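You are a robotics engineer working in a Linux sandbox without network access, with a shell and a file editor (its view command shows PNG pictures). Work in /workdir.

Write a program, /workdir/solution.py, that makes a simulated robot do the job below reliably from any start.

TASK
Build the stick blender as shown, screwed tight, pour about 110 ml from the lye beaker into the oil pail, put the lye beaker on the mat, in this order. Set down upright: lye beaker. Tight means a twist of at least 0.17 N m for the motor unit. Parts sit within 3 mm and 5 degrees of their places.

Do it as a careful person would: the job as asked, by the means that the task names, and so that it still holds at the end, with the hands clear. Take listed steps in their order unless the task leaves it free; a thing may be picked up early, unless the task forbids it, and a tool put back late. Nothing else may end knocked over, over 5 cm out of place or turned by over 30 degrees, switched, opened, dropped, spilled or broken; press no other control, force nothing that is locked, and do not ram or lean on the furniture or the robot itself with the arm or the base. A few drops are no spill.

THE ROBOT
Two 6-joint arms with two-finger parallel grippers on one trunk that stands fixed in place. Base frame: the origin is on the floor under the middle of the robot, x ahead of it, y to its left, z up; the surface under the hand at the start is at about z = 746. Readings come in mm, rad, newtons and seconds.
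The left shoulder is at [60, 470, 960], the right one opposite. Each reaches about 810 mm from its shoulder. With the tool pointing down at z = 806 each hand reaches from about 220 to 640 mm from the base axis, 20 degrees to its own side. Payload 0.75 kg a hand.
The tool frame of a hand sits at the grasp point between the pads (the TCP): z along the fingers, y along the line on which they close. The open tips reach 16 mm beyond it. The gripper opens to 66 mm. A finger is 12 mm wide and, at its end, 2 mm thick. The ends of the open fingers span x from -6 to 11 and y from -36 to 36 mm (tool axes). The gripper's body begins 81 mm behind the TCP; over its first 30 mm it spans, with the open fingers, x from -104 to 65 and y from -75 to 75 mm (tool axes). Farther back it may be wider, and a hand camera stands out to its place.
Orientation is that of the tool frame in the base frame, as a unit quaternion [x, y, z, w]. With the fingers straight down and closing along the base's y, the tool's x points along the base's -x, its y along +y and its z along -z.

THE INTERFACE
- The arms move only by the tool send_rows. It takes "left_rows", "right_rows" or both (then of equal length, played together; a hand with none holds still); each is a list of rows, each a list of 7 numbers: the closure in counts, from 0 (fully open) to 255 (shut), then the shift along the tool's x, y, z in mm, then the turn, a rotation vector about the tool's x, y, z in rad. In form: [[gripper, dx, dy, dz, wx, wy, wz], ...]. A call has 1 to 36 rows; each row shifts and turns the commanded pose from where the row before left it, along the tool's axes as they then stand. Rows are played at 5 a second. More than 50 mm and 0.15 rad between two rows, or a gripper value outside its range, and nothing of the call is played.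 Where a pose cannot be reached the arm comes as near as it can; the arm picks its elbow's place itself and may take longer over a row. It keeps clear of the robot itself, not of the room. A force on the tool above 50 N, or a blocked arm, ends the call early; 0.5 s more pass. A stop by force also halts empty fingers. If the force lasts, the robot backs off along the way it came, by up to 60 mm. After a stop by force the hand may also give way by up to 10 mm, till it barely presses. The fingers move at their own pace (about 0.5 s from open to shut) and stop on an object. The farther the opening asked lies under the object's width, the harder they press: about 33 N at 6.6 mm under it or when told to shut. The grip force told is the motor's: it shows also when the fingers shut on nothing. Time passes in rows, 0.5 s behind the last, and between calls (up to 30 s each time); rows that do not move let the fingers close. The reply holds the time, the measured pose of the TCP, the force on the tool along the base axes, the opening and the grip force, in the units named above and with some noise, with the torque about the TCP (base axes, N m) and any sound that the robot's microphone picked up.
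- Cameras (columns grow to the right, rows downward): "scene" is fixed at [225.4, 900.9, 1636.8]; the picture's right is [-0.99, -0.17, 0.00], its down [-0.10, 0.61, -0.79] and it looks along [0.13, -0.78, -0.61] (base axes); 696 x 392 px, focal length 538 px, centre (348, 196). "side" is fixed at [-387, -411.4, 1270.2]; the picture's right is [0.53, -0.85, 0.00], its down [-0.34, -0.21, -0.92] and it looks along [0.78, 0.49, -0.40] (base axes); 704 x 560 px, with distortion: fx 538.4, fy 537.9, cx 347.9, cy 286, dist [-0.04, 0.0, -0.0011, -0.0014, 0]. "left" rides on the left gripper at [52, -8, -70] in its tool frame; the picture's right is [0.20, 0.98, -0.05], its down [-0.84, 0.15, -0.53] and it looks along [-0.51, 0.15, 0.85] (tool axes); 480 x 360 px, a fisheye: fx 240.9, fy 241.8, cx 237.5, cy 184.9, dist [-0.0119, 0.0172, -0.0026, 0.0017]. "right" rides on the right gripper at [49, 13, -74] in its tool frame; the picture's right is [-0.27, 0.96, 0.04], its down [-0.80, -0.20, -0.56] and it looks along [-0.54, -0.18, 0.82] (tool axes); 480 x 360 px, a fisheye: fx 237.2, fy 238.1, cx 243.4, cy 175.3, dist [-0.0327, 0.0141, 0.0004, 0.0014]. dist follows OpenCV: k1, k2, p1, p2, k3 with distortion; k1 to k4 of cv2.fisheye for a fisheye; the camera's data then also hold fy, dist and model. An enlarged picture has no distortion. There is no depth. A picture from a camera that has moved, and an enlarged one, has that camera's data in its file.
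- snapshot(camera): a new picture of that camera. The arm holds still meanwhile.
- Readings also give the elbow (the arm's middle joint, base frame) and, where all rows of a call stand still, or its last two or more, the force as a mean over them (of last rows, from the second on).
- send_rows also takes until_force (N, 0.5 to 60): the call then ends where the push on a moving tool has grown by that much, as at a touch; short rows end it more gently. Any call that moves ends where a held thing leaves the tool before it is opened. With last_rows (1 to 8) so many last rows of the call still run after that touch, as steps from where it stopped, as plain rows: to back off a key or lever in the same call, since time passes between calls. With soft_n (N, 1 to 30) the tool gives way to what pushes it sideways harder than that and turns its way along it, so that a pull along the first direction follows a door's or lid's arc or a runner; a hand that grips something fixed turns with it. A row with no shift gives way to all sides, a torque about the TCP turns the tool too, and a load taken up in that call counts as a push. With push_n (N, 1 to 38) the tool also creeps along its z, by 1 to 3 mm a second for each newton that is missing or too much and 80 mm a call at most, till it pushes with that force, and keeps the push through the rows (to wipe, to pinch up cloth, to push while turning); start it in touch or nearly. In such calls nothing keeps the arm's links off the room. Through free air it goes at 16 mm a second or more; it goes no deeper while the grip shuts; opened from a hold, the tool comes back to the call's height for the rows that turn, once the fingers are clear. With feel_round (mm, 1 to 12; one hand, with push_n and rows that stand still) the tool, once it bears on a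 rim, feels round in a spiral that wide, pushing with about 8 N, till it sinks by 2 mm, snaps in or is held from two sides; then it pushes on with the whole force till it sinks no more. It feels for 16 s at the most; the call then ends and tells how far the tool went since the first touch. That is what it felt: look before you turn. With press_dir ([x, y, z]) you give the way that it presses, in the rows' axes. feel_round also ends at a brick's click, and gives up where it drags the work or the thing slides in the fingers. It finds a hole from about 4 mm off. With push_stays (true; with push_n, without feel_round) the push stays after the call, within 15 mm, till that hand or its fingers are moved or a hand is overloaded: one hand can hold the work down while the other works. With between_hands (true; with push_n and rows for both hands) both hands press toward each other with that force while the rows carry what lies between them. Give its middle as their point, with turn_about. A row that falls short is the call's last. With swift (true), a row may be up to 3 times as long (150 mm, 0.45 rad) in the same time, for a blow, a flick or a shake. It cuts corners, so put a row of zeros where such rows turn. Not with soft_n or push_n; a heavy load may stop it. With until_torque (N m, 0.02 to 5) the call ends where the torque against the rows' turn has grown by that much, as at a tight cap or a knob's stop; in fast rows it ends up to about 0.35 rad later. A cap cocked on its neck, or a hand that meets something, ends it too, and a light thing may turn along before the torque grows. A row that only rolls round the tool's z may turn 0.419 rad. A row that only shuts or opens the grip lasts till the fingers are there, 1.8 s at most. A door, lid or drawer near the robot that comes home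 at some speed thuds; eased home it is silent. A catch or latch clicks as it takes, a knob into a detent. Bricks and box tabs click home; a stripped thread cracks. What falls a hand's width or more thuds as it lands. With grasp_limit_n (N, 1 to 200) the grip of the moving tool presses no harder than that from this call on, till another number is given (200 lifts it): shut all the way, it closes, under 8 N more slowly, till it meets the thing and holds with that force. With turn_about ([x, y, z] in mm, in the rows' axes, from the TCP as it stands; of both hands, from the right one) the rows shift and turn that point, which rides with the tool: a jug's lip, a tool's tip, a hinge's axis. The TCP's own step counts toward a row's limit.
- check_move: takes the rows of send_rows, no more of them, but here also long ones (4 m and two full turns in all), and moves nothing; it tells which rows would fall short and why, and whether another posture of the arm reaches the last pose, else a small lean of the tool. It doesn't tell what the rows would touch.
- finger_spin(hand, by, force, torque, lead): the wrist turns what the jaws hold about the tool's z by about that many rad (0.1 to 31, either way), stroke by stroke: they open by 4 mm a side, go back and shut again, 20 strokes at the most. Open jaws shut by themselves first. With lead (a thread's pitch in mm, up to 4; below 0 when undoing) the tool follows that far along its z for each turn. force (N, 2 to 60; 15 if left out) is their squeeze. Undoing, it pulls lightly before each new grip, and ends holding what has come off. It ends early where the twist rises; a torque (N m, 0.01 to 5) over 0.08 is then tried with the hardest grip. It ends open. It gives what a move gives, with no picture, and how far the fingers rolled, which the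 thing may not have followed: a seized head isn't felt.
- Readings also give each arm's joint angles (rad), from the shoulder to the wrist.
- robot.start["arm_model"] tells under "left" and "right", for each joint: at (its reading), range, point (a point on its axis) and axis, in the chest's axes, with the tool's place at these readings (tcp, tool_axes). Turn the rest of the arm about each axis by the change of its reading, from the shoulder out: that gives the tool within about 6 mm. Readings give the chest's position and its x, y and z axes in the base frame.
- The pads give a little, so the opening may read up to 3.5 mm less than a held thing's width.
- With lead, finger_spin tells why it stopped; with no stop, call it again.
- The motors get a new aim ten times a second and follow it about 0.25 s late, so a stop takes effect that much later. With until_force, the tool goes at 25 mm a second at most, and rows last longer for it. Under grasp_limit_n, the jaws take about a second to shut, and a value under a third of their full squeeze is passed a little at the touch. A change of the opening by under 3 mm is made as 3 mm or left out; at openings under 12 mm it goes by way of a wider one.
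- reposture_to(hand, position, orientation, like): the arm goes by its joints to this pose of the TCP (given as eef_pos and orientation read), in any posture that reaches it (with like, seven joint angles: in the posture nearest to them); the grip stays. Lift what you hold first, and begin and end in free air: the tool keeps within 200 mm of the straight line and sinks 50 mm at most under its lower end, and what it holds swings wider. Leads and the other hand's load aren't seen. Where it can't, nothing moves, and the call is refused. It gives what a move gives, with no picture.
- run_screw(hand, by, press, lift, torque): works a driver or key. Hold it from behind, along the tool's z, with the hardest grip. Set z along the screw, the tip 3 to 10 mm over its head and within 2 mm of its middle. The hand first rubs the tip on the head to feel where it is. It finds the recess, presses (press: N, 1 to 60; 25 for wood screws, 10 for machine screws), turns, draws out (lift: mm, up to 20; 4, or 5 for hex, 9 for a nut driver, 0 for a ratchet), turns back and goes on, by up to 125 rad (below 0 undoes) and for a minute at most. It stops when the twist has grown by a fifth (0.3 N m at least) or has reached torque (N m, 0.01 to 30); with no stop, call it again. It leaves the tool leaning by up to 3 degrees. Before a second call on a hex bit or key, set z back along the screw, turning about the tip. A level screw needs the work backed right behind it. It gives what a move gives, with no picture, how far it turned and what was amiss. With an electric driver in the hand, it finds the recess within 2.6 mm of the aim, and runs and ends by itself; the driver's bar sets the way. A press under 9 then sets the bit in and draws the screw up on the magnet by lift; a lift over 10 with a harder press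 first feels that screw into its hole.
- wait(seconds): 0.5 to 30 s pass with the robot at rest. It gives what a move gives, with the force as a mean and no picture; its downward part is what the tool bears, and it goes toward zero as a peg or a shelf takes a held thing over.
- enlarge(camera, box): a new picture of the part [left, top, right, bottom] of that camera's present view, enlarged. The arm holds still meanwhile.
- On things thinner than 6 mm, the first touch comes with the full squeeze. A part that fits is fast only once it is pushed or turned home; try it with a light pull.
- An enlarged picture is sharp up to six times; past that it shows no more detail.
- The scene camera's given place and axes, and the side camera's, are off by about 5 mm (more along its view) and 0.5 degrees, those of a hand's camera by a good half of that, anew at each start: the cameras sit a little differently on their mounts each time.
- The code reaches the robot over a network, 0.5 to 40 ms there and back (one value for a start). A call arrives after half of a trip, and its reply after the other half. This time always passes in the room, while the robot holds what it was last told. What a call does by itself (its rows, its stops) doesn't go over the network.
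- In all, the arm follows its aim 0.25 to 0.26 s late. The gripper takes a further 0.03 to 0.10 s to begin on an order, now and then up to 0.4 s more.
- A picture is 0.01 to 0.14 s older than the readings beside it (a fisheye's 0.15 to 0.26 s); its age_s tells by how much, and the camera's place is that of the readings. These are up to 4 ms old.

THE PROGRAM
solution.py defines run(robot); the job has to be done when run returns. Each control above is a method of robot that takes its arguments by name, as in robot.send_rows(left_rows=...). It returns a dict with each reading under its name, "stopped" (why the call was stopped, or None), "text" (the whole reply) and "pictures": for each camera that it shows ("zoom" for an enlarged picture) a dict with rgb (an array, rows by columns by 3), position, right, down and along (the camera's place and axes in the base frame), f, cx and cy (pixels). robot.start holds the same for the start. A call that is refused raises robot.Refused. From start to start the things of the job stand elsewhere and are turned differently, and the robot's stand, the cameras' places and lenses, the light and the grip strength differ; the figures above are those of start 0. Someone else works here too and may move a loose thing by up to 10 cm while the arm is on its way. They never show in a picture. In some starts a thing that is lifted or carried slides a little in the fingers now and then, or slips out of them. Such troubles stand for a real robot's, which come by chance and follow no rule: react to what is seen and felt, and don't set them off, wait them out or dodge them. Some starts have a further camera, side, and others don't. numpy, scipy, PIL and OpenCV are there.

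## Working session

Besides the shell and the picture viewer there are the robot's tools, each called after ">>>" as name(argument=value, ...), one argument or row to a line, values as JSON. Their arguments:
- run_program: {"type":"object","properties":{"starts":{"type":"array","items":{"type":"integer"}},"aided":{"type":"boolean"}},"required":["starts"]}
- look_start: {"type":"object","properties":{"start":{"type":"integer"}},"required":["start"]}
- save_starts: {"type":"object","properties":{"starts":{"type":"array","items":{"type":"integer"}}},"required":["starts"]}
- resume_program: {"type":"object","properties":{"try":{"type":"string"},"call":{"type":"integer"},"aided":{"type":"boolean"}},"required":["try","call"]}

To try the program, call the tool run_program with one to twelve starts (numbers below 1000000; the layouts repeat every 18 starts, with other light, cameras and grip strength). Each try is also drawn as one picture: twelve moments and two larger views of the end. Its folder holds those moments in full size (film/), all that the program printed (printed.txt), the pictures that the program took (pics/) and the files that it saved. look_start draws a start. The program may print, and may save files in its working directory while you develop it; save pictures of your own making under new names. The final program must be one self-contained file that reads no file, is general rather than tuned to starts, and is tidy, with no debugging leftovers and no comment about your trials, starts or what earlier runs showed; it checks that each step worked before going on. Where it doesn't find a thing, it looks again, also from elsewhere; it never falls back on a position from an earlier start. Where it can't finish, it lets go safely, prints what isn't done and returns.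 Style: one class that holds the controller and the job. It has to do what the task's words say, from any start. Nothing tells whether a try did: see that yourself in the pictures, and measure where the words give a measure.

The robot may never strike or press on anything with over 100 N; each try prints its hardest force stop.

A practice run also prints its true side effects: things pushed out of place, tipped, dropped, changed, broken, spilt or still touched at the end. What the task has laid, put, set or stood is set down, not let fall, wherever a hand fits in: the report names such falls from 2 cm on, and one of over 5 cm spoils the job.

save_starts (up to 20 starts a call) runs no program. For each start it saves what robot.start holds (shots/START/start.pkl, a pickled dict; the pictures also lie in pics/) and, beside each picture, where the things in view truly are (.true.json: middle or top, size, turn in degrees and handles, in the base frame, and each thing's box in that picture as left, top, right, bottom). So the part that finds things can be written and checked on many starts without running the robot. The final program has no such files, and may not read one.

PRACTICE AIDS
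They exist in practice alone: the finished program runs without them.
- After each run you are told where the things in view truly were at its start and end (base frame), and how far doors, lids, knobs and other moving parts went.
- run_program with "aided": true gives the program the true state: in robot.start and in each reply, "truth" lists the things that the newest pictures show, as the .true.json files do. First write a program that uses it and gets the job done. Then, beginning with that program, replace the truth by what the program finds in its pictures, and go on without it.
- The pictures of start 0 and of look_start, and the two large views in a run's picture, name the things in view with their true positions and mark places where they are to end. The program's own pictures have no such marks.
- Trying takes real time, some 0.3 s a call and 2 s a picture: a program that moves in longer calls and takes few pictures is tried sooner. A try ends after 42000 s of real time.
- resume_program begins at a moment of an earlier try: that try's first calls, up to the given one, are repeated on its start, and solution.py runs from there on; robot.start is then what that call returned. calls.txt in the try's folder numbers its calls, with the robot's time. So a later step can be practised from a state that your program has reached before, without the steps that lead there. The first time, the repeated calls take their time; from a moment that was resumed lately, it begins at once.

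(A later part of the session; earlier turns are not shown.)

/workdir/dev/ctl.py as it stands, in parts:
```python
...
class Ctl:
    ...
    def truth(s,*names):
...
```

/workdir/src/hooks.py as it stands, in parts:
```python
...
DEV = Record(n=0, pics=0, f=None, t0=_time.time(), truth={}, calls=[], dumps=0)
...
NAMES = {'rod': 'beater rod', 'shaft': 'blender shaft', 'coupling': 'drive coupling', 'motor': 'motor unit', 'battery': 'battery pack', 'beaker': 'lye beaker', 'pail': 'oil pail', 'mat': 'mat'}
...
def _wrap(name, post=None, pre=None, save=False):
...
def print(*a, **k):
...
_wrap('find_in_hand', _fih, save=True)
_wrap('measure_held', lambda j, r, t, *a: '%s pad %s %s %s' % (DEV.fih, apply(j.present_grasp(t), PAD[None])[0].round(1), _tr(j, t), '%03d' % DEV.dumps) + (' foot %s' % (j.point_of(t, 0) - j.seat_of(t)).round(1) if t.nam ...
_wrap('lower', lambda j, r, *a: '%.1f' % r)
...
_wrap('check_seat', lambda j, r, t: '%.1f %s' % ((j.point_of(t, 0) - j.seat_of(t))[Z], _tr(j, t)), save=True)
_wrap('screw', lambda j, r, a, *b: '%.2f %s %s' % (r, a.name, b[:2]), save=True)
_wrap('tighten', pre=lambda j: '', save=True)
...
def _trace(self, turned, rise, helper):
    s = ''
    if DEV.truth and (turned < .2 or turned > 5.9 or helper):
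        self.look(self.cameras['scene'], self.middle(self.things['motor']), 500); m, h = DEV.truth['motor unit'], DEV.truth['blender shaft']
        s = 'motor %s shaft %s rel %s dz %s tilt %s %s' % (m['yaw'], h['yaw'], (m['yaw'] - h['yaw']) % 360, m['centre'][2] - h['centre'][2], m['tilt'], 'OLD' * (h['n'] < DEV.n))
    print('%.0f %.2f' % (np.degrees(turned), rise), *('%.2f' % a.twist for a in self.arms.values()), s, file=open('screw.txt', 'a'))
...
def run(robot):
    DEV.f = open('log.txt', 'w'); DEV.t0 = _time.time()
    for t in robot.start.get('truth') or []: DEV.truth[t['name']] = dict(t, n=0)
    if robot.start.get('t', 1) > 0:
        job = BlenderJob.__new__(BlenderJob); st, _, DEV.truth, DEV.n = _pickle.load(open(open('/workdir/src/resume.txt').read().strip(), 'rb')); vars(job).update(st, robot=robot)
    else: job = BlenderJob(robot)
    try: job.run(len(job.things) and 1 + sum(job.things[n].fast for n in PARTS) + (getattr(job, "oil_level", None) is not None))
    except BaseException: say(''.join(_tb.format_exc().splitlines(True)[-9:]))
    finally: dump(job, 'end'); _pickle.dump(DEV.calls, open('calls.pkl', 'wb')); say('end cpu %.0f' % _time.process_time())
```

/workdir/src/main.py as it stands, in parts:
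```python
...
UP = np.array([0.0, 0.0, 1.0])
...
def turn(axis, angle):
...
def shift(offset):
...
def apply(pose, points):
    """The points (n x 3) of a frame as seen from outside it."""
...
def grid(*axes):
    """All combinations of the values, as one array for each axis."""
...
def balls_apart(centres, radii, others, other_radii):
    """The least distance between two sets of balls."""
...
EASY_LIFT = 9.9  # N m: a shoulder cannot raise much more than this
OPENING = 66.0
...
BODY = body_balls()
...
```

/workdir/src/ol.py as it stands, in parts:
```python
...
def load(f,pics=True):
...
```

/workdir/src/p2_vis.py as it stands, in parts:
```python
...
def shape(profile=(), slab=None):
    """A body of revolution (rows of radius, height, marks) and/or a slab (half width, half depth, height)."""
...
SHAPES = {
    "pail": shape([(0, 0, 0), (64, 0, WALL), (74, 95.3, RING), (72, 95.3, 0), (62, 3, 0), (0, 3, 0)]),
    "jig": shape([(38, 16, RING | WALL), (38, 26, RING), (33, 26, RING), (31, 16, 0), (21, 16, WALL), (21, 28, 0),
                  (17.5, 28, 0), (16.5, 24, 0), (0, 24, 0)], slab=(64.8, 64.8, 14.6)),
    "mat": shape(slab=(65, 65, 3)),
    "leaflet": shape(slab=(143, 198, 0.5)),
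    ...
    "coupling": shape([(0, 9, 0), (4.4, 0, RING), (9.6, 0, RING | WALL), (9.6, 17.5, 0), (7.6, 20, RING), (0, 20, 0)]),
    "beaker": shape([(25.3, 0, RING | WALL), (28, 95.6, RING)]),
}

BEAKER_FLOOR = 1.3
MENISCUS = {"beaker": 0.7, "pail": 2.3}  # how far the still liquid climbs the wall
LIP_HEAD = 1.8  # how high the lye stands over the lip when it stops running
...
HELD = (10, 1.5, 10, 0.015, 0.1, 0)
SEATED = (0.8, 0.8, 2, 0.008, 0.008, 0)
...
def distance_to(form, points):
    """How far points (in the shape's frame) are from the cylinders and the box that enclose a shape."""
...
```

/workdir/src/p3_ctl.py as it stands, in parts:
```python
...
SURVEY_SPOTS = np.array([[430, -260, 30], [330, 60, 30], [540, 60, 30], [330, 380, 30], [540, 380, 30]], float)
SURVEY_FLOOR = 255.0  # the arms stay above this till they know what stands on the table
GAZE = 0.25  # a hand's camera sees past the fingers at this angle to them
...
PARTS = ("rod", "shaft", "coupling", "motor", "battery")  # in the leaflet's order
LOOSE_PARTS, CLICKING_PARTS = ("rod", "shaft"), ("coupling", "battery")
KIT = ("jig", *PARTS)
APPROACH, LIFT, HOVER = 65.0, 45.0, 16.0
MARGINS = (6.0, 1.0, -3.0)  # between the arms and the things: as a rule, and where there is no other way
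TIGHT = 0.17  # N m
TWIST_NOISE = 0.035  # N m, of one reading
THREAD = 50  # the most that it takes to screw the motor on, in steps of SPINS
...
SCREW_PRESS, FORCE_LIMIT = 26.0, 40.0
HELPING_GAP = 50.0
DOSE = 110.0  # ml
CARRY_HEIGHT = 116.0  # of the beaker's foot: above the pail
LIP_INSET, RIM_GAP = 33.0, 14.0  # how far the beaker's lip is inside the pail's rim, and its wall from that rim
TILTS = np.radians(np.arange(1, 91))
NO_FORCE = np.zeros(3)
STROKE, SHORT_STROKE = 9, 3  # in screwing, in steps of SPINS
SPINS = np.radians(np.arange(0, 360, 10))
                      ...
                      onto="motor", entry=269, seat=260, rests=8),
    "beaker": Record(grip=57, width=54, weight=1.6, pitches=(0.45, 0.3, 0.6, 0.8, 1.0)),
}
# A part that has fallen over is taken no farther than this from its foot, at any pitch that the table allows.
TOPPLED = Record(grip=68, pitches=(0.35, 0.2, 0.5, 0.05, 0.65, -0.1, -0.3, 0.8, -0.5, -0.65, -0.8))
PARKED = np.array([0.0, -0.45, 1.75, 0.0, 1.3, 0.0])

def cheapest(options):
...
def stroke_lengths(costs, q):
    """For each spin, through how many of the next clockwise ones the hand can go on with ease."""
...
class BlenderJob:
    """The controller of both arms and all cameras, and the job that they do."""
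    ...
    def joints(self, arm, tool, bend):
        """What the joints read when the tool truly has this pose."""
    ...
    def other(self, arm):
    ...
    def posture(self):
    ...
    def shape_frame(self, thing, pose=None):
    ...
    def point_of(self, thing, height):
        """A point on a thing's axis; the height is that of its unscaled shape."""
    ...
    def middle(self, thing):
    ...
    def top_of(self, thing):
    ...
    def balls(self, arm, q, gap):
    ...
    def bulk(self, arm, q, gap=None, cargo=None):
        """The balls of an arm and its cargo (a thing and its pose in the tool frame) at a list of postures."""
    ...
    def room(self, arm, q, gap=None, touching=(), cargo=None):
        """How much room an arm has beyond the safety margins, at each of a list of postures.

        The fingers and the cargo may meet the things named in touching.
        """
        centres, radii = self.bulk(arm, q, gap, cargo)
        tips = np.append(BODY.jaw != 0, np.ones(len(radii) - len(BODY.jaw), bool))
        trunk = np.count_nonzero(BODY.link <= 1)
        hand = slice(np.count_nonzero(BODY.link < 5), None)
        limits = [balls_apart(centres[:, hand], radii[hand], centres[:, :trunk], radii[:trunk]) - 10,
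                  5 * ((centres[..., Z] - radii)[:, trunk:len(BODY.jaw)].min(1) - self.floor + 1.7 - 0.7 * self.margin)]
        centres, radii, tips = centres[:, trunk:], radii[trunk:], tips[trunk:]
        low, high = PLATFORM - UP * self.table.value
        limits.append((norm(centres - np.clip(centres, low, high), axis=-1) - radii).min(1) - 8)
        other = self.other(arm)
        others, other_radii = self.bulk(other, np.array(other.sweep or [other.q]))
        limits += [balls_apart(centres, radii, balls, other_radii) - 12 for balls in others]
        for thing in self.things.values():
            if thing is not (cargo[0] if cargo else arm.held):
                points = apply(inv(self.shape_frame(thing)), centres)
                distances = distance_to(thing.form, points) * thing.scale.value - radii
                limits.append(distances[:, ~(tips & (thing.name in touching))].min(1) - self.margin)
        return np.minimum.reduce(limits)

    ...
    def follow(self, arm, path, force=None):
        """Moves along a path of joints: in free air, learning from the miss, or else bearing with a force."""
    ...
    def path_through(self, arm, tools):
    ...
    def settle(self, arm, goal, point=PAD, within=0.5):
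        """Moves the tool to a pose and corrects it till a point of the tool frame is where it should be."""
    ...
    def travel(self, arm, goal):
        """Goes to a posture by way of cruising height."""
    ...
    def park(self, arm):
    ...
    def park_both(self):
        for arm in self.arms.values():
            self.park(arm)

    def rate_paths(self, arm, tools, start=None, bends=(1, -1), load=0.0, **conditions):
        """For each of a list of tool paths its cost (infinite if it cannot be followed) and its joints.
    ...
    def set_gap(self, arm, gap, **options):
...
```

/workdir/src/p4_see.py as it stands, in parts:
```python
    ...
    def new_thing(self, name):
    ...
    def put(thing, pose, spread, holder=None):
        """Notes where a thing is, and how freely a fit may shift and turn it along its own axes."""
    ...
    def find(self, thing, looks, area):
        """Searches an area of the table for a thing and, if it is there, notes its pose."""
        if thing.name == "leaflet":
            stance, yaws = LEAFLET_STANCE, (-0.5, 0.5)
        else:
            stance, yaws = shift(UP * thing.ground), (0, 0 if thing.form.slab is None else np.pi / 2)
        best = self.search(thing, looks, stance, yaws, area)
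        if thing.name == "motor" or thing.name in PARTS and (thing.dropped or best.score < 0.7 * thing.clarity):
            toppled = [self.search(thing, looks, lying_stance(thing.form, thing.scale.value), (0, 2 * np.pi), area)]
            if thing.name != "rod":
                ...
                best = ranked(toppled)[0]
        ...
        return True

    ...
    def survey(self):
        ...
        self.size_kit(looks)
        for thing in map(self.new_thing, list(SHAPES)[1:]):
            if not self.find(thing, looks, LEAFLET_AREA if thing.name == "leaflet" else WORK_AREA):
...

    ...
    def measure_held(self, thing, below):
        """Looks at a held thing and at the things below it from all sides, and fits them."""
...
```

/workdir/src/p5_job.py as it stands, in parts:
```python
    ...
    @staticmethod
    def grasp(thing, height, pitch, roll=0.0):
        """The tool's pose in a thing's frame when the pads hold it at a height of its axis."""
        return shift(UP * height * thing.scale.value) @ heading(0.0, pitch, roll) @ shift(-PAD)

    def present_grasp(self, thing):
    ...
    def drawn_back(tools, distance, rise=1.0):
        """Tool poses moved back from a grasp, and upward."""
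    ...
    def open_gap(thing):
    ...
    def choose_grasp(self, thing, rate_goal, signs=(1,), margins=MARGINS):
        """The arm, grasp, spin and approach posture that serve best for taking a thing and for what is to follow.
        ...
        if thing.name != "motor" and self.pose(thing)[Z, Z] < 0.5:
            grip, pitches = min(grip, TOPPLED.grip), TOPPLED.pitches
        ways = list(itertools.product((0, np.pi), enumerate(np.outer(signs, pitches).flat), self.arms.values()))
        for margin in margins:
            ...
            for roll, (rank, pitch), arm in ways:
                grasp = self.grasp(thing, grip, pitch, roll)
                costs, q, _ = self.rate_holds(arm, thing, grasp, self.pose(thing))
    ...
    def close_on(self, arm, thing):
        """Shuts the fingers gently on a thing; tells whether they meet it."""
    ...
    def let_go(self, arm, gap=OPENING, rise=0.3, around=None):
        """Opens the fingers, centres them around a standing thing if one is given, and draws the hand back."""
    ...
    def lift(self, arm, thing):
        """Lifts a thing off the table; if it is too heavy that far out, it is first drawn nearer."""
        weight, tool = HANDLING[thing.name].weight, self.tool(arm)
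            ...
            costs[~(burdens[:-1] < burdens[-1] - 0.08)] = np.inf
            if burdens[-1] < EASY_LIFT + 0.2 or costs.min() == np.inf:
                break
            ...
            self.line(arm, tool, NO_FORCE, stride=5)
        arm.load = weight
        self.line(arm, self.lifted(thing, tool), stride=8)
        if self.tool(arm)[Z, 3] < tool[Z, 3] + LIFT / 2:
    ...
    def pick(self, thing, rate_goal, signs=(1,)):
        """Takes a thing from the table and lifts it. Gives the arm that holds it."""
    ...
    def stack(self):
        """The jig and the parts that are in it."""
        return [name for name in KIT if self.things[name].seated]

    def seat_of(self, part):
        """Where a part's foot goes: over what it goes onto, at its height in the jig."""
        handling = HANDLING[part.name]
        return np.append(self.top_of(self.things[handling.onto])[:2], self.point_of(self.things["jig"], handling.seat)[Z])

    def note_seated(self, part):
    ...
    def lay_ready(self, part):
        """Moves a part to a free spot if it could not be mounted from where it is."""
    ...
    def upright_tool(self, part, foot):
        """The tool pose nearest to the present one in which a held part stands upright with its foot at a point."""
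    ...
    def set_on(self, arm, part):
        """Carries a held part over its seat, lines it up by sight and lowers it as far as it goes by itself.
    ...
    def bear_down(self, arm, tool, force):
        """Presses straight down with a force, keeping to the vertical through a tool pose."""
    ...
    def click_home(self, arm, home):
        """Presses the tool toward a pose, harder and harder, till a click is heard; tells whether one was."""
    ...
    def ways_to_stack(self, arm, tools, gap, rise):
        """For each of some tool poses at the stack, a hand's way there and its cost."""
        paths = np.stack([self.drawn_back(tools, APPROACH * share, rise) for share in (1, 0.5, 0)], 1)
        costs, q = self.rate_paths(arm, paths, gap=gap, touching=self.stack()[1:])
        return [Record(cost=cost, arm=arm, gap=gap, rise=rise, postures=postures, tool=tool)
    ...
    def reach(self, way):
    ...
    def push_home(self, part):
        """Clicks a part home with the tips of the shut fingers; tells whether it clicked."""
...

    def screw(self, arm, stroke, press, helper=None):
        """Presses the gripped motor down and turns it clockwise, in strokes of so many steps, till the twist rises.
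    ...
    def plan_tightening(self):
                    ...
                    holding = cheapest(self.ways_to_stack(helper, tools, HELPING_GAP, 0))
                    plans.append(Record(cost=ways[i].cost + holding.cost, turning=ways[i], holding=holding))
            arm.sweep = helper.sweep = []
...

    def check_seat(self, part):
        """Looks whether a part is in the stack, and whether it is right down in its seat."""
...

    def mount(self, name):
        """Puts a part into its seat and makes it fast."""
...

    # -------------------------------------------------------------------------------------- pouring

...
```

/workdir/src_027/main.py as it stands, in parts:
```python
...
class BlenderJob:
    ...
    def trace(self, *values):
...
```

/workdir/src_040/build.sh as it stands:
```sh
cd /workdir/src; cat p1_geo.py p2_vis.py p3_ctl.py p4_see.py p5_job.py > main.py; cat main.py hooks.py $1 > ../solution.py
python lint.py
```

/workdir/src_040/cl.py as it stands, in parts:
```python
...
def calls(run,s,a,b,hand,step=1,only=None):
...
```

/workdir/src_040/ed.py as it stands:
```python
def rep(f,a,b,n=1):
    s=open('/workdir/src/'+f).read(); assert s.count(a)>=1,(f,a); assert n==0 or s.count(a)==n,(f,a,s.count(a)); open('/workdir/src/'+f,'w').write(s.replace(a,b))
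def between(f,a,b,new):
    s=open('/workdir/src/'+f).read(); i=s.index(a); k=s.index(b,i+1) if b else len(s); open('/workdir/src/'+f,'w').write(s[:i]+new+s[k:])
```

```bash
cd /workdir/src && tail -18 ../runs/042_start86/screw.txt | cut -c1-80; python cl.py 042 86 452 470 left | cut -c1-60
```

```text
330 -0.02 0.35 0.01 
340 -0.03 0.38 0.03 motor -149.0 shaft 60.0 rel 151.0 dz 114.0 tilt 0 
350 -0.05 0.50 0.06 motor -159.0 shaft 60.0 rel 141.0 dz 114.0 tilt 0 
360 0.03 0.53 0.05 motor -169.0 shaft 59.0 rel 132.0 dz 114.0 tilt 0 
370 0.14 0.53 0.05 motor -178.0 shaft 59.0 rel 123.0 dz 113.0 tilt 0 
380 0.23 0.46 0.06 motor 172.0 shaft 54.0 rel 118.0 dz 113.0 tilt 0 
390 0.12 0.38 0.04 motor 163.0 shaft 45.0 rel 118.0 dz 113.0 tilt 0 
400 0.26 0.37 0.02 motor 154.0 shaft 35.0 rel 119.0 dz 113.0 tilt 0 
410 0.24 0.33 0.06 motor 144.0 shaft 26.0 rel 118.0 dz 113.0 tilt 0 
420 0.15 0.42 0.09 motor 135.0 shaft 16.0 rel 119.0 dz 113.0 tilt 0 
430 0.07 0.49 0.01 motor 125.0 shaft 6.0 rel 119.0 dz 113.0 tilt 0 
440 0.09 0.58 0.02 motor 116.0 shaft -2.0 rel 118.0 dz 113.0 tilt 0 
450 0.09 0.64 0.07 motor 107.0 shaft -12.0 rel 119.0 dz 113.0 tilt 0 
460 0.15 0.50 0.02 motor 100.0 shaft -19.0 rel 119.0 dz 113.0 tilt 0 
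470 0.16 0.44 0.05 motor 90.0 shaft -28.0 rel 118.0 dz 113.0 tilt 0 
480 0.09 0.30 0.05 motor 81.0 shaft -38.0 rel 119.0 dz 113.0 tilt 0 
490 0.15 0.28 0.04 motor 71.0 shaft -47.0 rel 118.0 dz 113.0 tilt 0 
500 0.15 0.36 0.04 motor 61.0 shaft -57.0 rel 118.0 dz 113.0 tilt 0 
452 s [453.6 243.4 207.1] F [-0.  1.  1.] gap 50.4 q [-0.93 
453 s [453.6 243.4 207. ] F [-1.  1.  2.] gap 50.0 q [-0.93 
454 w [453.6 243.4 207. ] F [-1.  1.  1.] gap 50.0 q [-0.93 
455 s [453.7 242.4 203.6] F [ 3. -8. 23.] gap 49.8 q [-0.86 
456 w [453.6 242.4 203.8] F [ 2. -7. 23.] gap 49.8 q [-0.86 
458 s [453.5 242.9 203. ] F [ 5. -6. 20.] gap 49.8 q [-0.77 
459 w [453.7 243.  203. ] F [ 5. -8. 20.] gap 49.6 q [-0.77 
461 s [454.  243.1 202.4] F [ 4. -5. 19.] gap 49.8 q [-0.64 
462 w [454.  243.1 202.4] F [ 4. -4. 19.] gap 49.6 q [-0.64 
464 s [454.1 244.3 201.8] F [ 6. -6. 18.] gap 49.8 q [-0.49 
465 w [454.1 244.2 201.8] F [ 7. -7. 19.] gap 49.6 q [-0.49 
467 s [454.4 244.7 200.7] F [-8.  0. 38.] gap 49.8 q [-0.34 
468 w [454.4 244.7 200.7] F [-8. -1. 37.] gap 49.6 q [-0.34 
470 s [454.9 244.3 201.8] F [-6. -0.  7.] gap 49.6 q [-0.34 
```

```bash
cd /workdir/src && python - <<'E'
import pickle,numpy as np
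np.set_printoptions(precision=1,suppress=True,linewidth=220)
for d,a,b in (('042_start86',345,470),('042_start80',335,445),('042_start85',395,520)):
    C=[c for c in pickle.load(open(f'../runs/{d}/calls.pkl','rb')) if a<=c[0]<=b and c[1]=='send_rows']
    h='right' if '85' in d else 'left'
    print(d); s=''; z0=None
    for c in C:
        r=c[2]; g=r[h+'_finger_gap']; F=r[h+'_contact_force']; z=r[h+'_eef_pos'][2]
        if g>62:
            if s: print('  ',s)
            s=''; z0=z; continue
        if z0 is None: z0=z
        s+=' %.0f/%.1f'%(F[2],z-z0)
    print('  ',s, 'grip',r[h+'_gripper_force'])
E
```

```text
042_start86
    22/0.0 21/2.2 19/3.9 33/5.4 36/7.0 36/8.4 33/9.5 34/10.2 2/11.6
    4/-0.2 4/0.1 4/0.0 1/0.1 25/1.2 24/3.4 21/5.7 21/7.8 39/9.1 38/10.4 37/11.8 36/12.9 34/13.8 6/14.9
    2/0.0 2/0.0 2/0.0 2/0.0 23/0.6 24/2.7 22/4.8 21/7.0 40/7.6 38/9.2 37/10.4 36/11.6 35/12.5 6/13.5
    4/-0.3 2/-0.6 2/-0.5 2/-0.4 26/0.4 23/2.6 21/4.9 22/7.2 39/8.7 38/10.1 37/11.6 36/12.5 35/13.5 5/14.6
    5/-0.2 4/0.1 3/0.1 2/0.1 24/1.2 23/2.8 22/3.6 22/5.0 37/6.4 35/7.7 31/8.6 32/9.0 30/9.1 3/10.3
    3/-0.3 4/0.0 1/0.1 2/0.0 23/-1.3 20/0.1 19/1.4 18/3.0 38/3.9 7/4.9 grip 30.8
042_start80
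    4/0.0 6/0.0 5/0.0 25/-1.5 24/-3.0 21/-4.8 34/-7.0 34/-8.6 32/-10.5 32/-11.9 32/-13.0 32/-14.0 3/-13.9
    3/-0.2 2/-0.1 3/0.0 24/-1.5 24/-2.9 23/-4.7 38/-6.6 35/-8.3 34/-10.0 33/-11.3 33/-12.5 33/-13.6 3/-13.5
    4/0.0 3/0.0 4/0.0 24/-1.6 22/-3.0 22/-4.7 36/-6.7 34/-8.4 35/-10.3 33/-11.5 35/-12.8 33/-13.7 4/-13.5
    2/-1.7 4/-1.7 3/-1.7 22/-3.0 20/-4.6 20/-6.2 34/-8.1 34/-10.0 32/-11.6 32/-12.9 32/-14.1 31/-15.1 2/-14.9
    2/0.0 3/0.0 1/0.1 24/-1.6 23/-3.0 22/-4.9 36/-6.9 34/-8.6 34/-9.9 34/-11.6 3/-11.4 grip 32.0
042_start85
    -1/0.0 -0/0.0 0/0.1 16/1.1 19/1.5 19/1.4 19/1.2 19/0.7 18/0.5 18/0.2 -1/0.7
    -0/-0.1 -0/-0.1 2/0.0 3/0.0 18/1.0 20/1.7 20/1.2 19/0.7 19/0.7 18/0.4 19/0.4 1/0.6
    0/0.4 -1/0.5 2/0.5 3/0.4 18/1.5 20/1.6 20/1.8 20/1.5 18/1.1 19/0.9 19/0.8 2/1.2
    -3/-1.3 -0/-1.4 -0/-1.4 0/-1.4 16/-0.4 19/0.1 19/0.0 19/-0.3 18/-0.6 17/-0.8 17/-0.9 1/-0.5
    -2/-0.2 2/0.7 3/0.8 -0/0.8 16/2.1 20/2.4 20/2.1 19/2.0 19/1.9 19/1.8 18/1.7 9/2.1
    -3/-0.7 -2/-1.0 -0/-0.9 -0/-0.9 16/0.2 1/0.5 grip 31.3
```

```bash
cd /workdir/src && cat > sc2.py <<'E'
import glob,sys,re
for pat in sys.argv[1:]:
  for d in sorted(glob.glob('../runs/'+pat)):
    try: L=[l.split() for l in open(d+'/screw.txt')]
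    except: continue
    parts=[[]]
    for l in L:
        if parts[-1] and float(l[0])<=float(parts[-1][-1][0]): parts.append([])
        parts[-1].append(l)
    P=parts[0]; T=[l for l in P if len(l)>8 and float(l[0])>300]
    mv=[round((float(a[7])-float(b[7])+180)%360-180) for a,b in zip(T,T[1:])]
    i=next((n for n,m in enumerate(mv) if m>=3),len(mv))
    print(d[9:].replace('_start','/'),' '.join('%.0f'%(100*float(l[1])) for l in T[max(i-1,0):i+1]),'|',' '.join('%.0f(%d)'%(100*float(l[1]),m) if n<2 else '%.0f'%(100*float(l[1])) for n,(l,m) in enumerate(zip(T[i+1:],mv[i:])))[:70], '||'+' '.join(l[1] for l in parts[1][6:]) if len(parts)>1 else '')
E
python sc2.py '034_*' '037_*' '040_*' '041_*' '042_*'
```

```text
34/33 5 22 | 0(7) 39(10) 
34/37 8 11 | 16(3) 13(11) 13 14 17 -2 13 15 12 17 17 19 ||0.76
34/39 5 17 | 14(5) 14(1) 18 34 
34/40 26 |  
34/43 26 | 21(9) 21(3) 15 11 18 11 27 13 24 25 16 8 15 14 15 24 ||0.35
34/45 23 | 17(10) 6(10) 10 19 9 16 21 15 20 13 19 22 20 22 4 14 ||0.39
34/46 14 18 | 37(4) 
34/47 -2 9 | 10(3) 7(7) 7 19 13 0 13 23 16 16 13 21 13 ||0.84
34/48 8 11 | 18(7) 19(10) 21 17 19 18 23 17 14 20 21 25 10 15 ||0.28 0.43
34/50 1 8 | 24(5) 16(10) 32 
37/16 11 | 11(4) 7(9) 10 9 13 10 16 3 8 16 11 11 7 13 10 10 ||0.74
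37/38 32 |  
37/43 0 | 15(9) 19(6) 10 18 14 9 12 12 3 16 23 5 11 12 14 16 ||0.41
37/51 1 7 | 11(7) 10(8) 12 13 2 14 14 13 10 8 ||0.97
37/52 12 | 17(7) 25(10) 15 14 22 19 17 27 25 29 
37/53 5 | 16(10) 11(9) 13 7 11 10 21 18 18 7 15 10 6 7 17 23 ||0.41
37/54 2 -2 | 8(6) 5(5) 11 7 13 13 13 12 6 7 4 13 7 11 ||0.24 0.32
37/55 0 5 | 10(3) 7(2) 16 5 13 15 27 18 10 22 18 21 23 11 ||0.36
37/56 17 | 17(10) 20(10) 12 16 11 6 23 17 13 15 21 14 10 12 5 29 ||0.49
37/59 24 | 24(10) 18(10) 19 14 9 19 12 20 24 24 18 16 4 4 13 18 ||0.38
37/60 4 12 | 26(8) 22(10) 16 19 17 29 18 21 22 13 17 16 23 ||0.68
37/62 9 20 | 5(5) 23(10) 32 
40/64 6 13 | 16(3) 7(10) 8 16 12 16 12 7 11 ||0.58
40/67 0 7 | 12(3) 16(2) 22 22 14 14 10 14 11 18 19 ||0.57
41/69 7 15 | 43(7) 
41/70 17 | 21(4) 28(10) 21 -3 0 25 22 25 21 22 28 
41/71 7 | 6(9) 3(10) 29 26 
41/73 12 15 | 14(10) 12(9) -2 6 9 12 14 14 22 12 15 ||0.18 0.41
41/74 16 | 11(8) -3(10) 11 11 16 -3 9 18 13 16 15 13 20 12 11 17 ||0.13 0.67
41/76 18 | 19(8) 22(10) 9 15 21 12 16 20 19 4 1 15 14 17 16 15 ||0.35
42/77 27 | 32(10) 
42/78 14 32 |  
42/79 20 | 23(8) 25(7) 11 18 15 13 19 19 24 25 26 10 17 14 14 19 ||0.45
42/80 21 43 |  
42/81  |  
42/82 9 14 | 23(8) 17(10) 16 12 14 14 16 14 ||0.92
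42/83 14 28 | 33(10) 
42/84 -2 9 | 10(3) 12(10) 17 15 20 8 8 14 12 18 10 13 15 7 13 ||0.21 0.58
42/85 -5 7 | 9(6) 8(9) 11 10 -0 7 7 13 8 17 6 ||0.18 0.42
42/86 3 14 | 23(5) 12(9) 26 24 15 7 9 9 15 16 9 15 15 
42/87 15 -1 | 32(9) 
42/88 18 | 23(5) 33(10) 
```

```bash
cd /workdir/src && cp -r /workdir/src /workdir/src_042 && python - <<'E'
from ed import *
rep('p5_job.py','''        return np.append(self.top_of(self.things[handling.onto])[:2], self.point_of(self.things["jig"], handling.seat)[Z])
''','''        height = self.point_of(self.things["jig"], handling.seat)[Z]
        return np.append(self.top_of(self.things[handling.onto])[:2], height)
''')
rep('p2_vis.py','''RING)]),
}
''','''RING)]),
}
# The shaft with the motor screwed on, and the rod and the coupling inside, can be carried as one body.
SHAPES["body"] = shape(np.vstack([SHAPES["shaft"].profile[:7], SHAPES["motor"].profile[3:] + [0, 128, 0]]))
''')
rep('p3_ctl.py','''KIT = ("jig", *PARTS)''','''KIT = ("jig", *PARTS, "body")''')
rep('p3_ctl.py','''SURVEY_FLOOR =''','''SURVEY_ORDER = ("jig", "mat", "leaflet", "shaft", "motor", "battery", "rod", "coupling", "beaker")  # after the pail
SURVEY_FLOOR =''')
rep('p4_see.py','list(SHAPES)[1:]','SURVEY_ORDER')
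rep('p4_see.py','thing.name in PARTS and (thing.dropped','thing.name in KIT[1:] and (thing.dropped')
rep('p3_ctl.py','TWIST_NOISE = 0.035','TWIST_NOISE = 0.055')
rep('p3_ctl.py','''HELPING_GAP = 50.0
''','''HELPING_GAP = 50.0
HELPING_GRASPS = list(itertools.product((58, 80), (0.1, 0.3, 0.5), (0, np.pi)))  # height on the shaft, pitch, roll
TURNING_GRASPS = ((218, -0.05), (228, 0.35), (233, 0.7), (238, 1.05))  # height above the shaft's foot, pitch
MEETING_SPOTS = np.column_stack(grid((400, 470), (-70, 0, 70), (70, 140)))  # in the air, in reach of both hands
''')
rep('p3_ctl.py','''    "beaker": Record(grip=57''','''    "body": Record(grip=185, width=54, weight=4.9, pitches=(0.35, 0.2, 0.5, 0.05, 0.65),
                   onto="jig", entry=28, seat=16, rests=0.5),
    "beaker": Record(grip=57''')
between('p3_ctl.py','# A part that has fallen over is taken','PARKED = ','''TOPPLED_PITCHES = (0.35, 0.2, 0.5, 0.05, 0.65, -0.1, -0.3, 0.8, -0.5, -0.65, -0.8)  # for a part that has fallen over
''')
rep('p5_job.py','''            grip, pitches = min(grip, TOPPLED.grip), TOPPLED.pitches
''','''            pitches = TOPPLED_PITCHES
            if thing.name == "rod":  # nearer to its disc it lies higher
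                grip *= 0.6
''')
between('p3_ctl.py','''        others, other_radii = self.bulk(other''','''        return np.minimum.reduce(limits)''','''        sweep = np.array(other.sweep or [other.q])
        limits += [balls_apart(centres, radii, balls, BODY.radius) - 12 for balls in self.balls(other, sweep, other.gap)]
        for thing in self.things.values():
            if thing is (cargo[0] if cargo else arm.held):
                continue
            for pose in self.tool(other, sweep) @ thing.pose if thing is other.held else [self.pose(thing)]:
                points = apply(inv(self.shape_frame(thing, pose)), centres)
                distances = distance_to(thing.form, points) * thing.scale.value - radii
                limits.append(distances[:, ~(tips & (thing.name in touching))].min(1) - self.margin)
''')
rep('p5_job.py','''if burdens[-1] < EASY_LIFT + 0.2 or costs.min() == np.inf:''','''if burdens[-1] < EASY_LIFT + 0.2 or costs.min() == np.inf or thing.ground:''')
rep('p5_job.py','''"""Lifts a thing off the table; if it is too heavy that far out, it is first drawn nearer."""''','''"""Lifts a thing; if it is too heavy that far out, it is first drawn nearer over the bare table."""''')
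rep('p5_job.py','''        arm.load = weight
''','''        arm.load, thing.ground = weight, 0.0
''')
rep('p5_job.py','''for name in KIT if self.things[name].seated]''','''for name in KIT if name in self.things and self.things[name].seated]''')
rep('p5_job.py','''touching=self.stack()[1:])''','''touching=[*self.stack()[1:], "body"])''')
between('p5_job.py','''    def screw(self, arm, stroke, press''','''    def check_seat(''','''    def screw(self, arm, part, stroke, press, twist, helper=None):
        """Presses a gripped part down and turns it clockwise, in strokes of so many steps, till it surely takes more
        than a twist; tells whether it came to that.

        The readings show the joints' friction, too, so they are compared with those of the first strokes. A helper
        holds the shaft from the third stroke on.
        """
        tool, axis = self.tool(arm), shift(self.middle(part))
        twists, rises, counts = [[] for _ in range(stroke)], [0.0] * STROKE, np.arange(1, STROKE + 1)

        def swing(first, last, force=None):
            spins = -SPINS[1] * np.linspace(first, last, 2 * abs(last - first) + 1)[1:]
            self.follow(arm, self.path_through(arm, axis @ turn(Z, spins) @ inv(axis) @ tool), force)

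        for strokes, step in (divmod(done, stroke) for done in range(THREAD)):
            if strokes and not step:
                self.bear_down(arm, self.tool(arm), 0)
                if arm.held:
                    self.set_gap(helper, HELPING_GAP)
                else:
                    self.set_gap(arm, OPENING)
                swing(stroke, 0)
                self.settle(arm, tool, within=0.7)
                if helper and strokes >= 2:
                    self.close_on(helper, self.new_thing("shaft"))
                if not self.close_on(arm, part):
                    raise RuntimeError("the motor is not between the fingers")
            swing(step, step + 1, -UP * press)
            rises.insert(0, arm.twist - np.median(twists[step][:2 if helper else 30 // stroke] or arm.twist))
            twists[step].append(arm.twist)
            self.trace(SPINS[1] * (strokes * stroke + step + 1), rises[0], helper)
            reached = any(np.cumsum(rises[:STROKE]) / counts > twist + 4 * TWIST_NOISE / np.sqrt(counts))
            if reached:
                break
        self.bear_down(arm, self.tool(arm), 0)
        return reached

    def screw_on(self, arm, motor):
        """Runs the gripped motor down its thread, if the hand has room to turn; tells whether it had.

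        Pressing keeps the shaft from turning along in the jig before the thread's end.
        """
        self.park(self.other(arm))
        axis = shift(self.middle(motor))
        tools = axis @ turn(Z, SPINS) @ inv(axis) @ self.tool(arm)
        costs, q = self.rate_paths(arm, np.stack([tools, self.drawn_back(tools, APPROACH, 0.3)], 1),
                                   bends=np.sign(arm.q[4:5]), gap=OPENING, touching=self.stack())
        costs[0] = 0
        stroke = stroke_lengths(costs, q[:, 0])[0]
        if stroke >= SHORT_STROKE:
            self.screw(arm, motor, stroke, SCREW_PRESS, SNUG)
        return stroke >= SHORT_STROKE

    def plan_tightening(self, arm, grasps, foot):
        """The best ways for a hand, in one of the grasps, to turn the motor by a short stroke, and for the other hand
        to hold the shaft, when that stands on a point."""
        helper, poses, plans = self.other(arm), shift(foot) @ turn(Z, SPINS), []
        arm.sweep = helper.sweep = [PARKED]
        tools = np.concatenate([poses @ self.grasp(self.kit_scale, *how) for how in HELPING_GRASPS])
        tools = np.array([way.tool for way in self.ways_to_stack(helper, tools, HELPING_GAP, 0) if way.cost < 3])
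        for grasp in grasps if len(tools) else ():
            ways = self.ways_to_stack(arm, poses @ grasp, OPENING, 0.3)
            q = np.array([way.postures[-1] for way in ways])
            for i in np.flatnonzero(stroke_lengths(np.array([way.cost for way in ways]), q) > SHORT_STROKE)[::2]:
                arm.sweep = [q[i], q[i - SHORT_STROKE]]
                holding = cheapest(self.ways_to_stack(helper, tools, HELPING_GAP, 0))
                plans.append(Record(cost=ways[i].cost + holding.cost, foot=foot, turning=ways[i], holding=holding))
        arm.sweep = helper.sweep = []
        return cheapest(plans)

    def tighten_in_jig(self, plan):
        motor, shaft, arm, helper = self.things["motor"], self.things["shaft"], plan.turning.arm, plan.holding.arm
        self.reach(plan.turning)
        self.reach(plan.holding)
        tight = self.close_on(arm, motor) and self.screw(arm, motor, SHORT_STROKE, SCREW_PRESS / 2, TIGHT, helper)
        self.let_go(arm, around=motor)
        self.let_go(helper, HELPING_GAP, rise=0, around=shaft)
        return tight

    def join_parts(self):
        """Notes the parts in the jig as one loose body."""
        if not self.things["motor"].fast:
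            self.things["motor"].seated = False
            raise RuntimeError("the motor is not on its thread")
        body, pose = self.new_thing("body"), self.pose(self.things["shaft"])
        self.put(body, pose, SEATED)
        body.ground, body.parts = pose[Z, 3], {name: self.things.pop(name) for name in self.stack()[1:]}
        self.things["body"] = body
        return body

    def tighten_aloft(self, body):
        """Lifts the body to where both hands reach it, tightens it there and puts it back into the jig."""
        arm = self.pick(body, partial(self.seating_cost, body))
        helper, tight = self.other(arm), False
        for spot in sorted(MEETING_SPOTS, key=lambda spot: norm(spot - self.seat_of(body)) + spot[Z]):
            plan = self.plan_tightening(arm, [self.present_grasp(body)], spot)
            if plan.cost < 2.5:
                self.travel(arm, plan.turning.postures[-1])
                self.travel(helper, plan.holding.postures[0])
                self.measure_held(body, [])
                self.settle(arm, self.upright_tool(body, spot), within=1.0)
                self.reach(plan.holding)
                tight = self.screw(arm, body, SHORT_STROKE, 0, TIGHT, helper)
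                self.let_go(helper, HELPING_GAP, rise=0)
                self.park(helper)
                break
        self.set_on(arm, body)
        self.things.update(self.things.pop("body").parts)
        self.let_go(arm, around=self.things["motor"])
        return tight

    def tighten(self):
        """Tightens the motor while the other hand holds the shaft; tells whether it is tight."""
        if "body" in self.things:
            return self.tighten_aloft(self.things["body"])
        foot = self.top_of(self.things["shaft"]) - UP * SHAPES["shaft"].height * self.kit_scale.value
        grasps = [self.grasp(self.kit_scale, *how) for how in TURNING_GRASPS]
        plan = cheapest(self.plan_tightening(arm, grasps, foot) for arm in self.arms.values())
        return self.tighten_in_jig(plan) if plan.cost < np.inf else self.tighten_aloft(self.join_parts())

''')
rep('p5_job.py',', foot=foot, turning',', turning')
rep('p5_job.py','''    def grasp(thing, height, pitch, roll=0.0):
        """The tool's pose in a thing's frame when the pads hold it at a height of its axis."""
        return shift(UP * height * thing.scale.value)''','''    def grasp(scale, height, pitch, roll=0.0):
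        """The tool's pose in a thing's frame when the pads hold it at a height of its unscaled axis."""
        return shift(UP * height * scale.value)''')
rep('p5_job.py','self.grasp(thing, grip, pitch, roll)','self.grasp(thing.scale, grip, pitch, roll)')
between('p5_job.py','''    def mount(self, name):''','''    # -------------------------------------------------------------------------------------- pouring''','''    def insert(self, part):
        """Takes a part, puts it into its seat, and clicks or screws it home as far as that hand can."""
        for later in PARTS[PARTS.index(part.name):]:
            self.lay_ready(self.things[later])
        arm = self.pick(part, partial(self.seating_cost, part))
        home = self.set_on(arm, part)
        part.fast = self.click_home(arm, home) if part.name in CLICKING_PARTS else part.name in LOOSE_PARTS
        self.note_seated(part)
        arm.held, arm.load = None, 0.0
        if part.name == "motor":
            part.fast = self.screw_on(arm, part)
        self.let_go(arm, self.open_gap(part), around=part)

    def mount(self, name):
        """Does what is left to do for a part to be fast in its seat."""
        part = (self.things["body"].parts if "body" in self.things else self.things)[name]
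        if not part.seated:
            self.insert(part)
        if name in self.things:
            self.check_seat(part)
            self.park_both()
        if name == "motor" or not part.fast:
            done = self.tighten() if name == "motor" else self.push_home(part)
            part.fast |= done
            self.check_seat(part)
            self.park_both()
            if not (done and part.fast):
                raise RuntimeError(f"the {name} is not fast")

''')
rep('p5_job.py','''        for arm in self.arms.values():
            arm.sweep, thing = [], arm.held''','''        for arm in sorted(self.arms.values(), key=lambda arm: bool(arm.held)):
            arm.sweep, thing = [], arm.held''')
rep('hooks.py',"_wrap('screw', lambda j, r, a, *b: '%.2f %s %s' % (r, a.name, b[:2]), save=True)","_wrap('screw', lambda j, r, a, *b: '%s %s %s %s' % (r, a.name, b[0].name, int(b[1])), save=True)\n_wrap('plan_tightening', lambda j, r, a, g, f: '%s %s %.2f' % (a.name, f.round(), r.cost))")
rep('hooks.py',"self.middle(self.things['motor']), 500","self.middle(self.things.get('motor') or self.things['body']), 500")
rep('hooks.py',"if t.name in PARTS else ''))","if t.name in KIT[1:] else '') + (' true ' + str([(DEV.truth[NAMES[n]]['centre'], DEV.truth[NAMES[n]]['tilt']) for n in ('rod', 'shaft')]) if t.name == 'body' and DEV.truth else ''))")
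rep('hooks.py',"sum(job.things[n].fast for n in PARTS)","(3 if 'body' in job.things else sum(job.things[n].fast for n in PARTS))")
E
sh build.sh; awk 'length>120' main.py; cat > t5.py <<'E'
from ol import *
for d in ('042_start86','042_start80','042_start79','042_start85','042_start83','042_start77'):
    f=sorted(glob.glob(f'../runs/{d}/st/*_check_seat.pkl'))[3]
    j,_,T=load(f,False); t0=time.time()
    for a in j.arms.values(): a.q=PARKED
    j.things['motor'].fast=True; j.margin=6
    foot=j.top_of(j.things['shaft'])-UP*140*j.kit_scale.value
    c0=[j.plan_tightening(a,[j.grasp(j.kit_scale,*h) for h in TURNING_GRASPS],foot).cost for a in j.arms.values()]
    b=j.join_parts(); c=j.choose_grasp(b,partial(j.seating_cost,b)); a=c.arm
    a.q=j.joints(a,shift(UP*45)@j.pose(b)@turn(Z,c.spin)@c.grasp,np.sign(c.posture[4])); j.put(b,inv(c.grasp),HELD,a); a.held=b; a.load=4.9; a.gap=53
    print(d,np.array(c0),a.name,'%.2f'%c.cost,np.array([j.plan_tightening(a,[c.grasp],s).cost for s in sorted(MEETING_SPOTS,key=lambda s:norm(s-j.seat_of(b))+s[2])]),'%.1f s'%(time.time()-t0))
E
python t5.py
```

```text
LINT undefined {'SNUG'}
LINT unused {'profile'}
        limits += [balls_apart(centres, radii, balls, BODY.radius) - 12 for balls in self.balls(other, sweep, other.gap)]
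042_start86 [inf inf] left 0.31 [ inf 0.4   inf 1.21  inf 0.28 0.61  inf 1.18  inf  inf 1.05] 1.5 s
042_start80 [inf inf] left 0.40 [ inf  inf  inf  inf 0.37 0.37 1.12  inf 0.37 0.69 1.19  inf] 1.8 s
042_start79 [0.42 0.4 ] right 0.40 [0.52 0.41  inf 0.35 0.36  inf 0.31 0.29 0.62  inf 0.29  inf] 2.1 s
042_start85 [0.77 0.38] left 0.35 [0.51  inf  inf  inf  inf  inf 0.31  inf 0.4   inf  inf  inf] 1.7 s
042_start83 [0.94  inf] left 0.32 [0.42 0.38  inf 0.46 0.76 0.62 1.81  inf  inf  inf  inf 1.12] 1.5 s
042_start77 [0.41 0.43] left 0.44 [ inf 0.38  inf  inf  inf 0.58 0.31 0.27 0.57 0.31  inf 0.95] 2.8 s
```

```bash
cd /workdir/src && python - <<'E'
from ed import *
rep('p3_ctl.py','''TIGHT = 0.17  # N m
''','''SNUG, TIGHT = 0.03, 0.17  # N m: the end of the thread is met; the motor is tight
''')
rep('p3_ctl.py','grid((400, 470), (-70, 0, 70), (70, 140)))  # in the air, in reach of both hands','grid((330, 400, 470), np.arange(-140, 141, 70), (70, 140)))  # for both hands, aloft')
rep('p3_ctl.py','''        limits += [balls_apart(centres, radii, balls, BODY.radius) - 12 for balls in self.balls(other, sweep, other.gap)]
''','''        for others in self.balls(other, sweep, other.gap):
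            limits.append(balls_apart(centres, radii, others, BODY.radius) - 12)
''')
E
cat > x5.py <<'E'
_pt = BlenderJob.plan_tightening
def _pt2(self, arm, grasps, foot):
    k = int(_os.getcwd().split('start')[-1])
    return Record(cost=np.inf) if k in (89, 91) and 'body' not in self.things else _pt(self, arm, grasps, foot)
BlenderJob.plan_tightening = _pt2
BlenderJob.pour_lye = BlenderJob.put_beaker_on_mat = lambda s: None
E
sh build.sh x5.py; awk 'length>120' main.py
```

```text
LINT unused {'profile'}
```

>>> run_program(
  starts=[80,86,89,90,91],
  aided=true,
)

```text
start 80: the program ran to its end; ended at 933 s after 767 calls; force stops 0; side effects: none; picture: runs/043_start80/film.png
truly, at the start (base frame, mm): beater rod middle [270.0, 173.0, 824.0], turned 81.0 degrees; blender shaft middle [222.0, 299.0, 821.0], turned 151.0 degrees; drive coupling middle [345.0, 517.0, 758.0], turned 26.0 degrees; motor unit middle [321.0, 320.0, 776.0], turned 86.0 degrees; battery pack middle [478.0, 336.0, 773.0], turned -147.0 degrees; lye beaker middle [373.0, -148.0, 795.0], turned -110.0 degrees; oil pail middle [453.0, 34.0, 795.0], turned 20.0 degrees; mat top [521.0, -146.0, 750.0], turned -79.0 degrees
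truly, at the end (base frame, mm): beater rod middle [435.0, 194.0, 850.0], turned 105.0 degrees; blender shaft middle [435.0, 194.0, 838.0], turned -80.0 degrees; drive coupling middle [435.0, 194.0, 928.0], turned 127.0 degrees; motor unit middle [435.0, 194.0, 966.0], turned 88.0 degrees; battery pack middle [436.0, 194.0, 1047.0], turned -148.0 degrees; lye beaker middle [373.0, -148.0, 795.0], turned -110.0 degrees; oil pail middle [453.0, 34.0, 795.0], turned 20.0 degrees; mat top [521.0, -146.0, 750.0], turned -79.0 degrees

start 86: the program ran to its end; ended at 1063 s after 895 calls; force stops 0; side effects: none; picture: runs/043_start86/film.png
truly, at the start (base frame, mm): beater rod middle [270.0, 454.0, 816.0], turned 175.0 degrees; blender shaft middle [406.0, 525.0, 813.0], turned 83.0 degrees; drive coupling middle [331.0, 481.0, 757.0], turned -30.0 degrees; motor unit middle [297.0, 326.0, 773.0], turned -55.0 degrees; battery pack middle [411.0, 415.0, 770.0], turned 110.0 degrees; lye beaker middle [352.0, -39.0, 795.0], turned -94.0 degrees; oil pail middle [554.0, 76.0, 795.0], turned 6.0 degrees; mat top [567.0, -91.0, 750.0], turned -75.0 degrees
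truly, at the end (base frame, mm): beater rod middle [459.0, 242.0, 839.0], turned -22.0 degrees; blender shaft middle [460.0, 242.0, 828.0], turned -93.0 degrees; drive coupling middle [459.0, 242.0, 909.0], turned -69.0 degrees; motor unit middle [460.0, 242.0, 942.0], turned 41.0 degrees; battery pack middle [460.0, 242.0, 1015.0], turned -20.0 degrees; lye beaker middle [352.0, -39.0, 795.0], turned -94.0 degrees; oil pail middle [554.0, 76.0, 795.0], turned 6.0 degrees; mat top [567.0, -91.0, 750.0], turned -75.0 degrees

start 89: the program ran to its end; ended at 824 s after 652 calls; force stops 0; side effects: none; picture: runs/043_start89/film.png
truly, at the start (base frame, mm): beater rod middle [314.0, 108.0, 810.0], turned -114.0 degrees; blender shaft middle [530.0, 315.0, 807.0], turned -161.0 degrees; drive coupling middle [260.0, 354.0, 746.0], turned 100.0 degrees; motor unit middle [408.0, 239.0, 763.0], turned -91.0 degrees; battery pack middle [336.0, 297.0, 760.0], turned -84.0 degrees; lye beaker middle [273.0, -288.0, 783.0], turned 44.0 degrees; oil pail middle [378.0, -95.0, 783.0], turned -172.0 degrees; mat top [423.0, -290.0, 738.0], turned -94.0 degrees
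truly, at the end (base frame, mm): beater rod middle [430.0, 61.0, 834.0], turned 25.0 degrees; blender shaft middle [430.0, 61.0, 823.0], turned -129.0 degrees; drive coupling middle [430.0, 61.0, 910.0], turned -143.0 degrees; motor unit middle [430.0, 61.0, 946.0], turned -91.0 degrees; battery pack middle [430.0, 61.0, 1025.0], turned -64.0 degrees; lye beaker middle [273.0, -288.0, 783.0], turned 44.0 degrees; oil pail middle [378.0, -95.0, 783.0], turned -172.0 degrees; mat top [423.0, -290.0, 738.0], turned -94.0 degrees

start 90: the program ran to its end; ended at 783 s after 658 calls; force stops 0; side effects: none; picture: runs/043_start90/film.png
truly, at the start (base frame, mm): beater rod middle [422.0, 267.0, 821.0], turned -65.0 degrees; blender shaft middle [326.0, 3.0, 818.0], turned 133.0 degrees; drive coupling middle [305.0, -68.0, 756.0], turned -77.0 degrees; motor unit middle [559.0, 163.0, 774.0], turned -73.0 degrees; battery pack middle [612.0, 252.0, 771.0], turned -20.0 degrees; lye beaker middle [306.0, -178.0, 793.0], turned 25.0 degrees; oil pail middle [491.0, -131.0, 794.0], turned -164.0 degrees; mat top [438.0, -331.0, 749.0], turned -104.0 degrees
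truly, at the end (base frame, mm): beater rod middle [500.0, 14.0, 846.0], turned -159.0 degrees; blender shaft middle [500.0, 13.0, 835.0], turned 75.0 degrees; drive coupling middle [500.0, 14.0, 922.0], turned -98.0 degrees; motor unit middle [500.0, 13.0, 959.0], turned -17.0 degrees; battery pack middle [500.0, 13.0, 1038.0], turned 29.0 degrees; lye beaker middle [306.0, -178.0, 793.0], turned 25.0 degrees; oil pail middle [491.0, -131.0, 794.0], turned -164.0 degrees; mat top [438.0, -331.0, 749.0], turned -104.0 degrees

start 91: the program ran to its end; ended at 975 s after 832 calls; force stops 0; side effects: none; picture: runs/043_start91/film.png
truly, at the start (base frame, mm): beater rod middle [362.0, 162.0, 802.0], turned -54.0 degrees; blender shaft middle [550.0, 207.0, 799.0], turned 136.0 degrees; drive coupling middle [339.0, 218.0, 744.0], turned -132.0 degrees; motor unit middle [289.0, 417.0, 760.0], turned -110.0 degrees; battery pack middle [354.0, -10.0, 757.0], turned 135.0 degrees; lye beaker middle [409.0, -335.0, 782.0], turned 10.0 degrees; oil pail middle [388.0, -202.0, 782.0], turned 98.0 degrees; mat top [522.0, -365.0, 738.0], turned -84.0 degrees
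truly, at the end (base frame, mm): beater rod middle [467.0, -19.0, 824.0], turned 168.0 degrees; blender shaft middle [467.0, -19.0, 814.0], turned 115.0 degrees; drive coupling middle [467.0, -19.0, 893.0], turned 77.0 degrees; motor unit middle [467.0, -19.0, 926.0], turned 82.0 degrees; battery pack middle [467.0, -19.0, 997.0], turned -156.0 degrees; lye beaker middle [409.0, -335.0, 782.0], turned 10.0 degrees; oil pail middle [388.0, -202.0, 782.0], turned 98.0 degrees; mat top [522.0, -365.0, 738.0], turned -84.0 degrees
```

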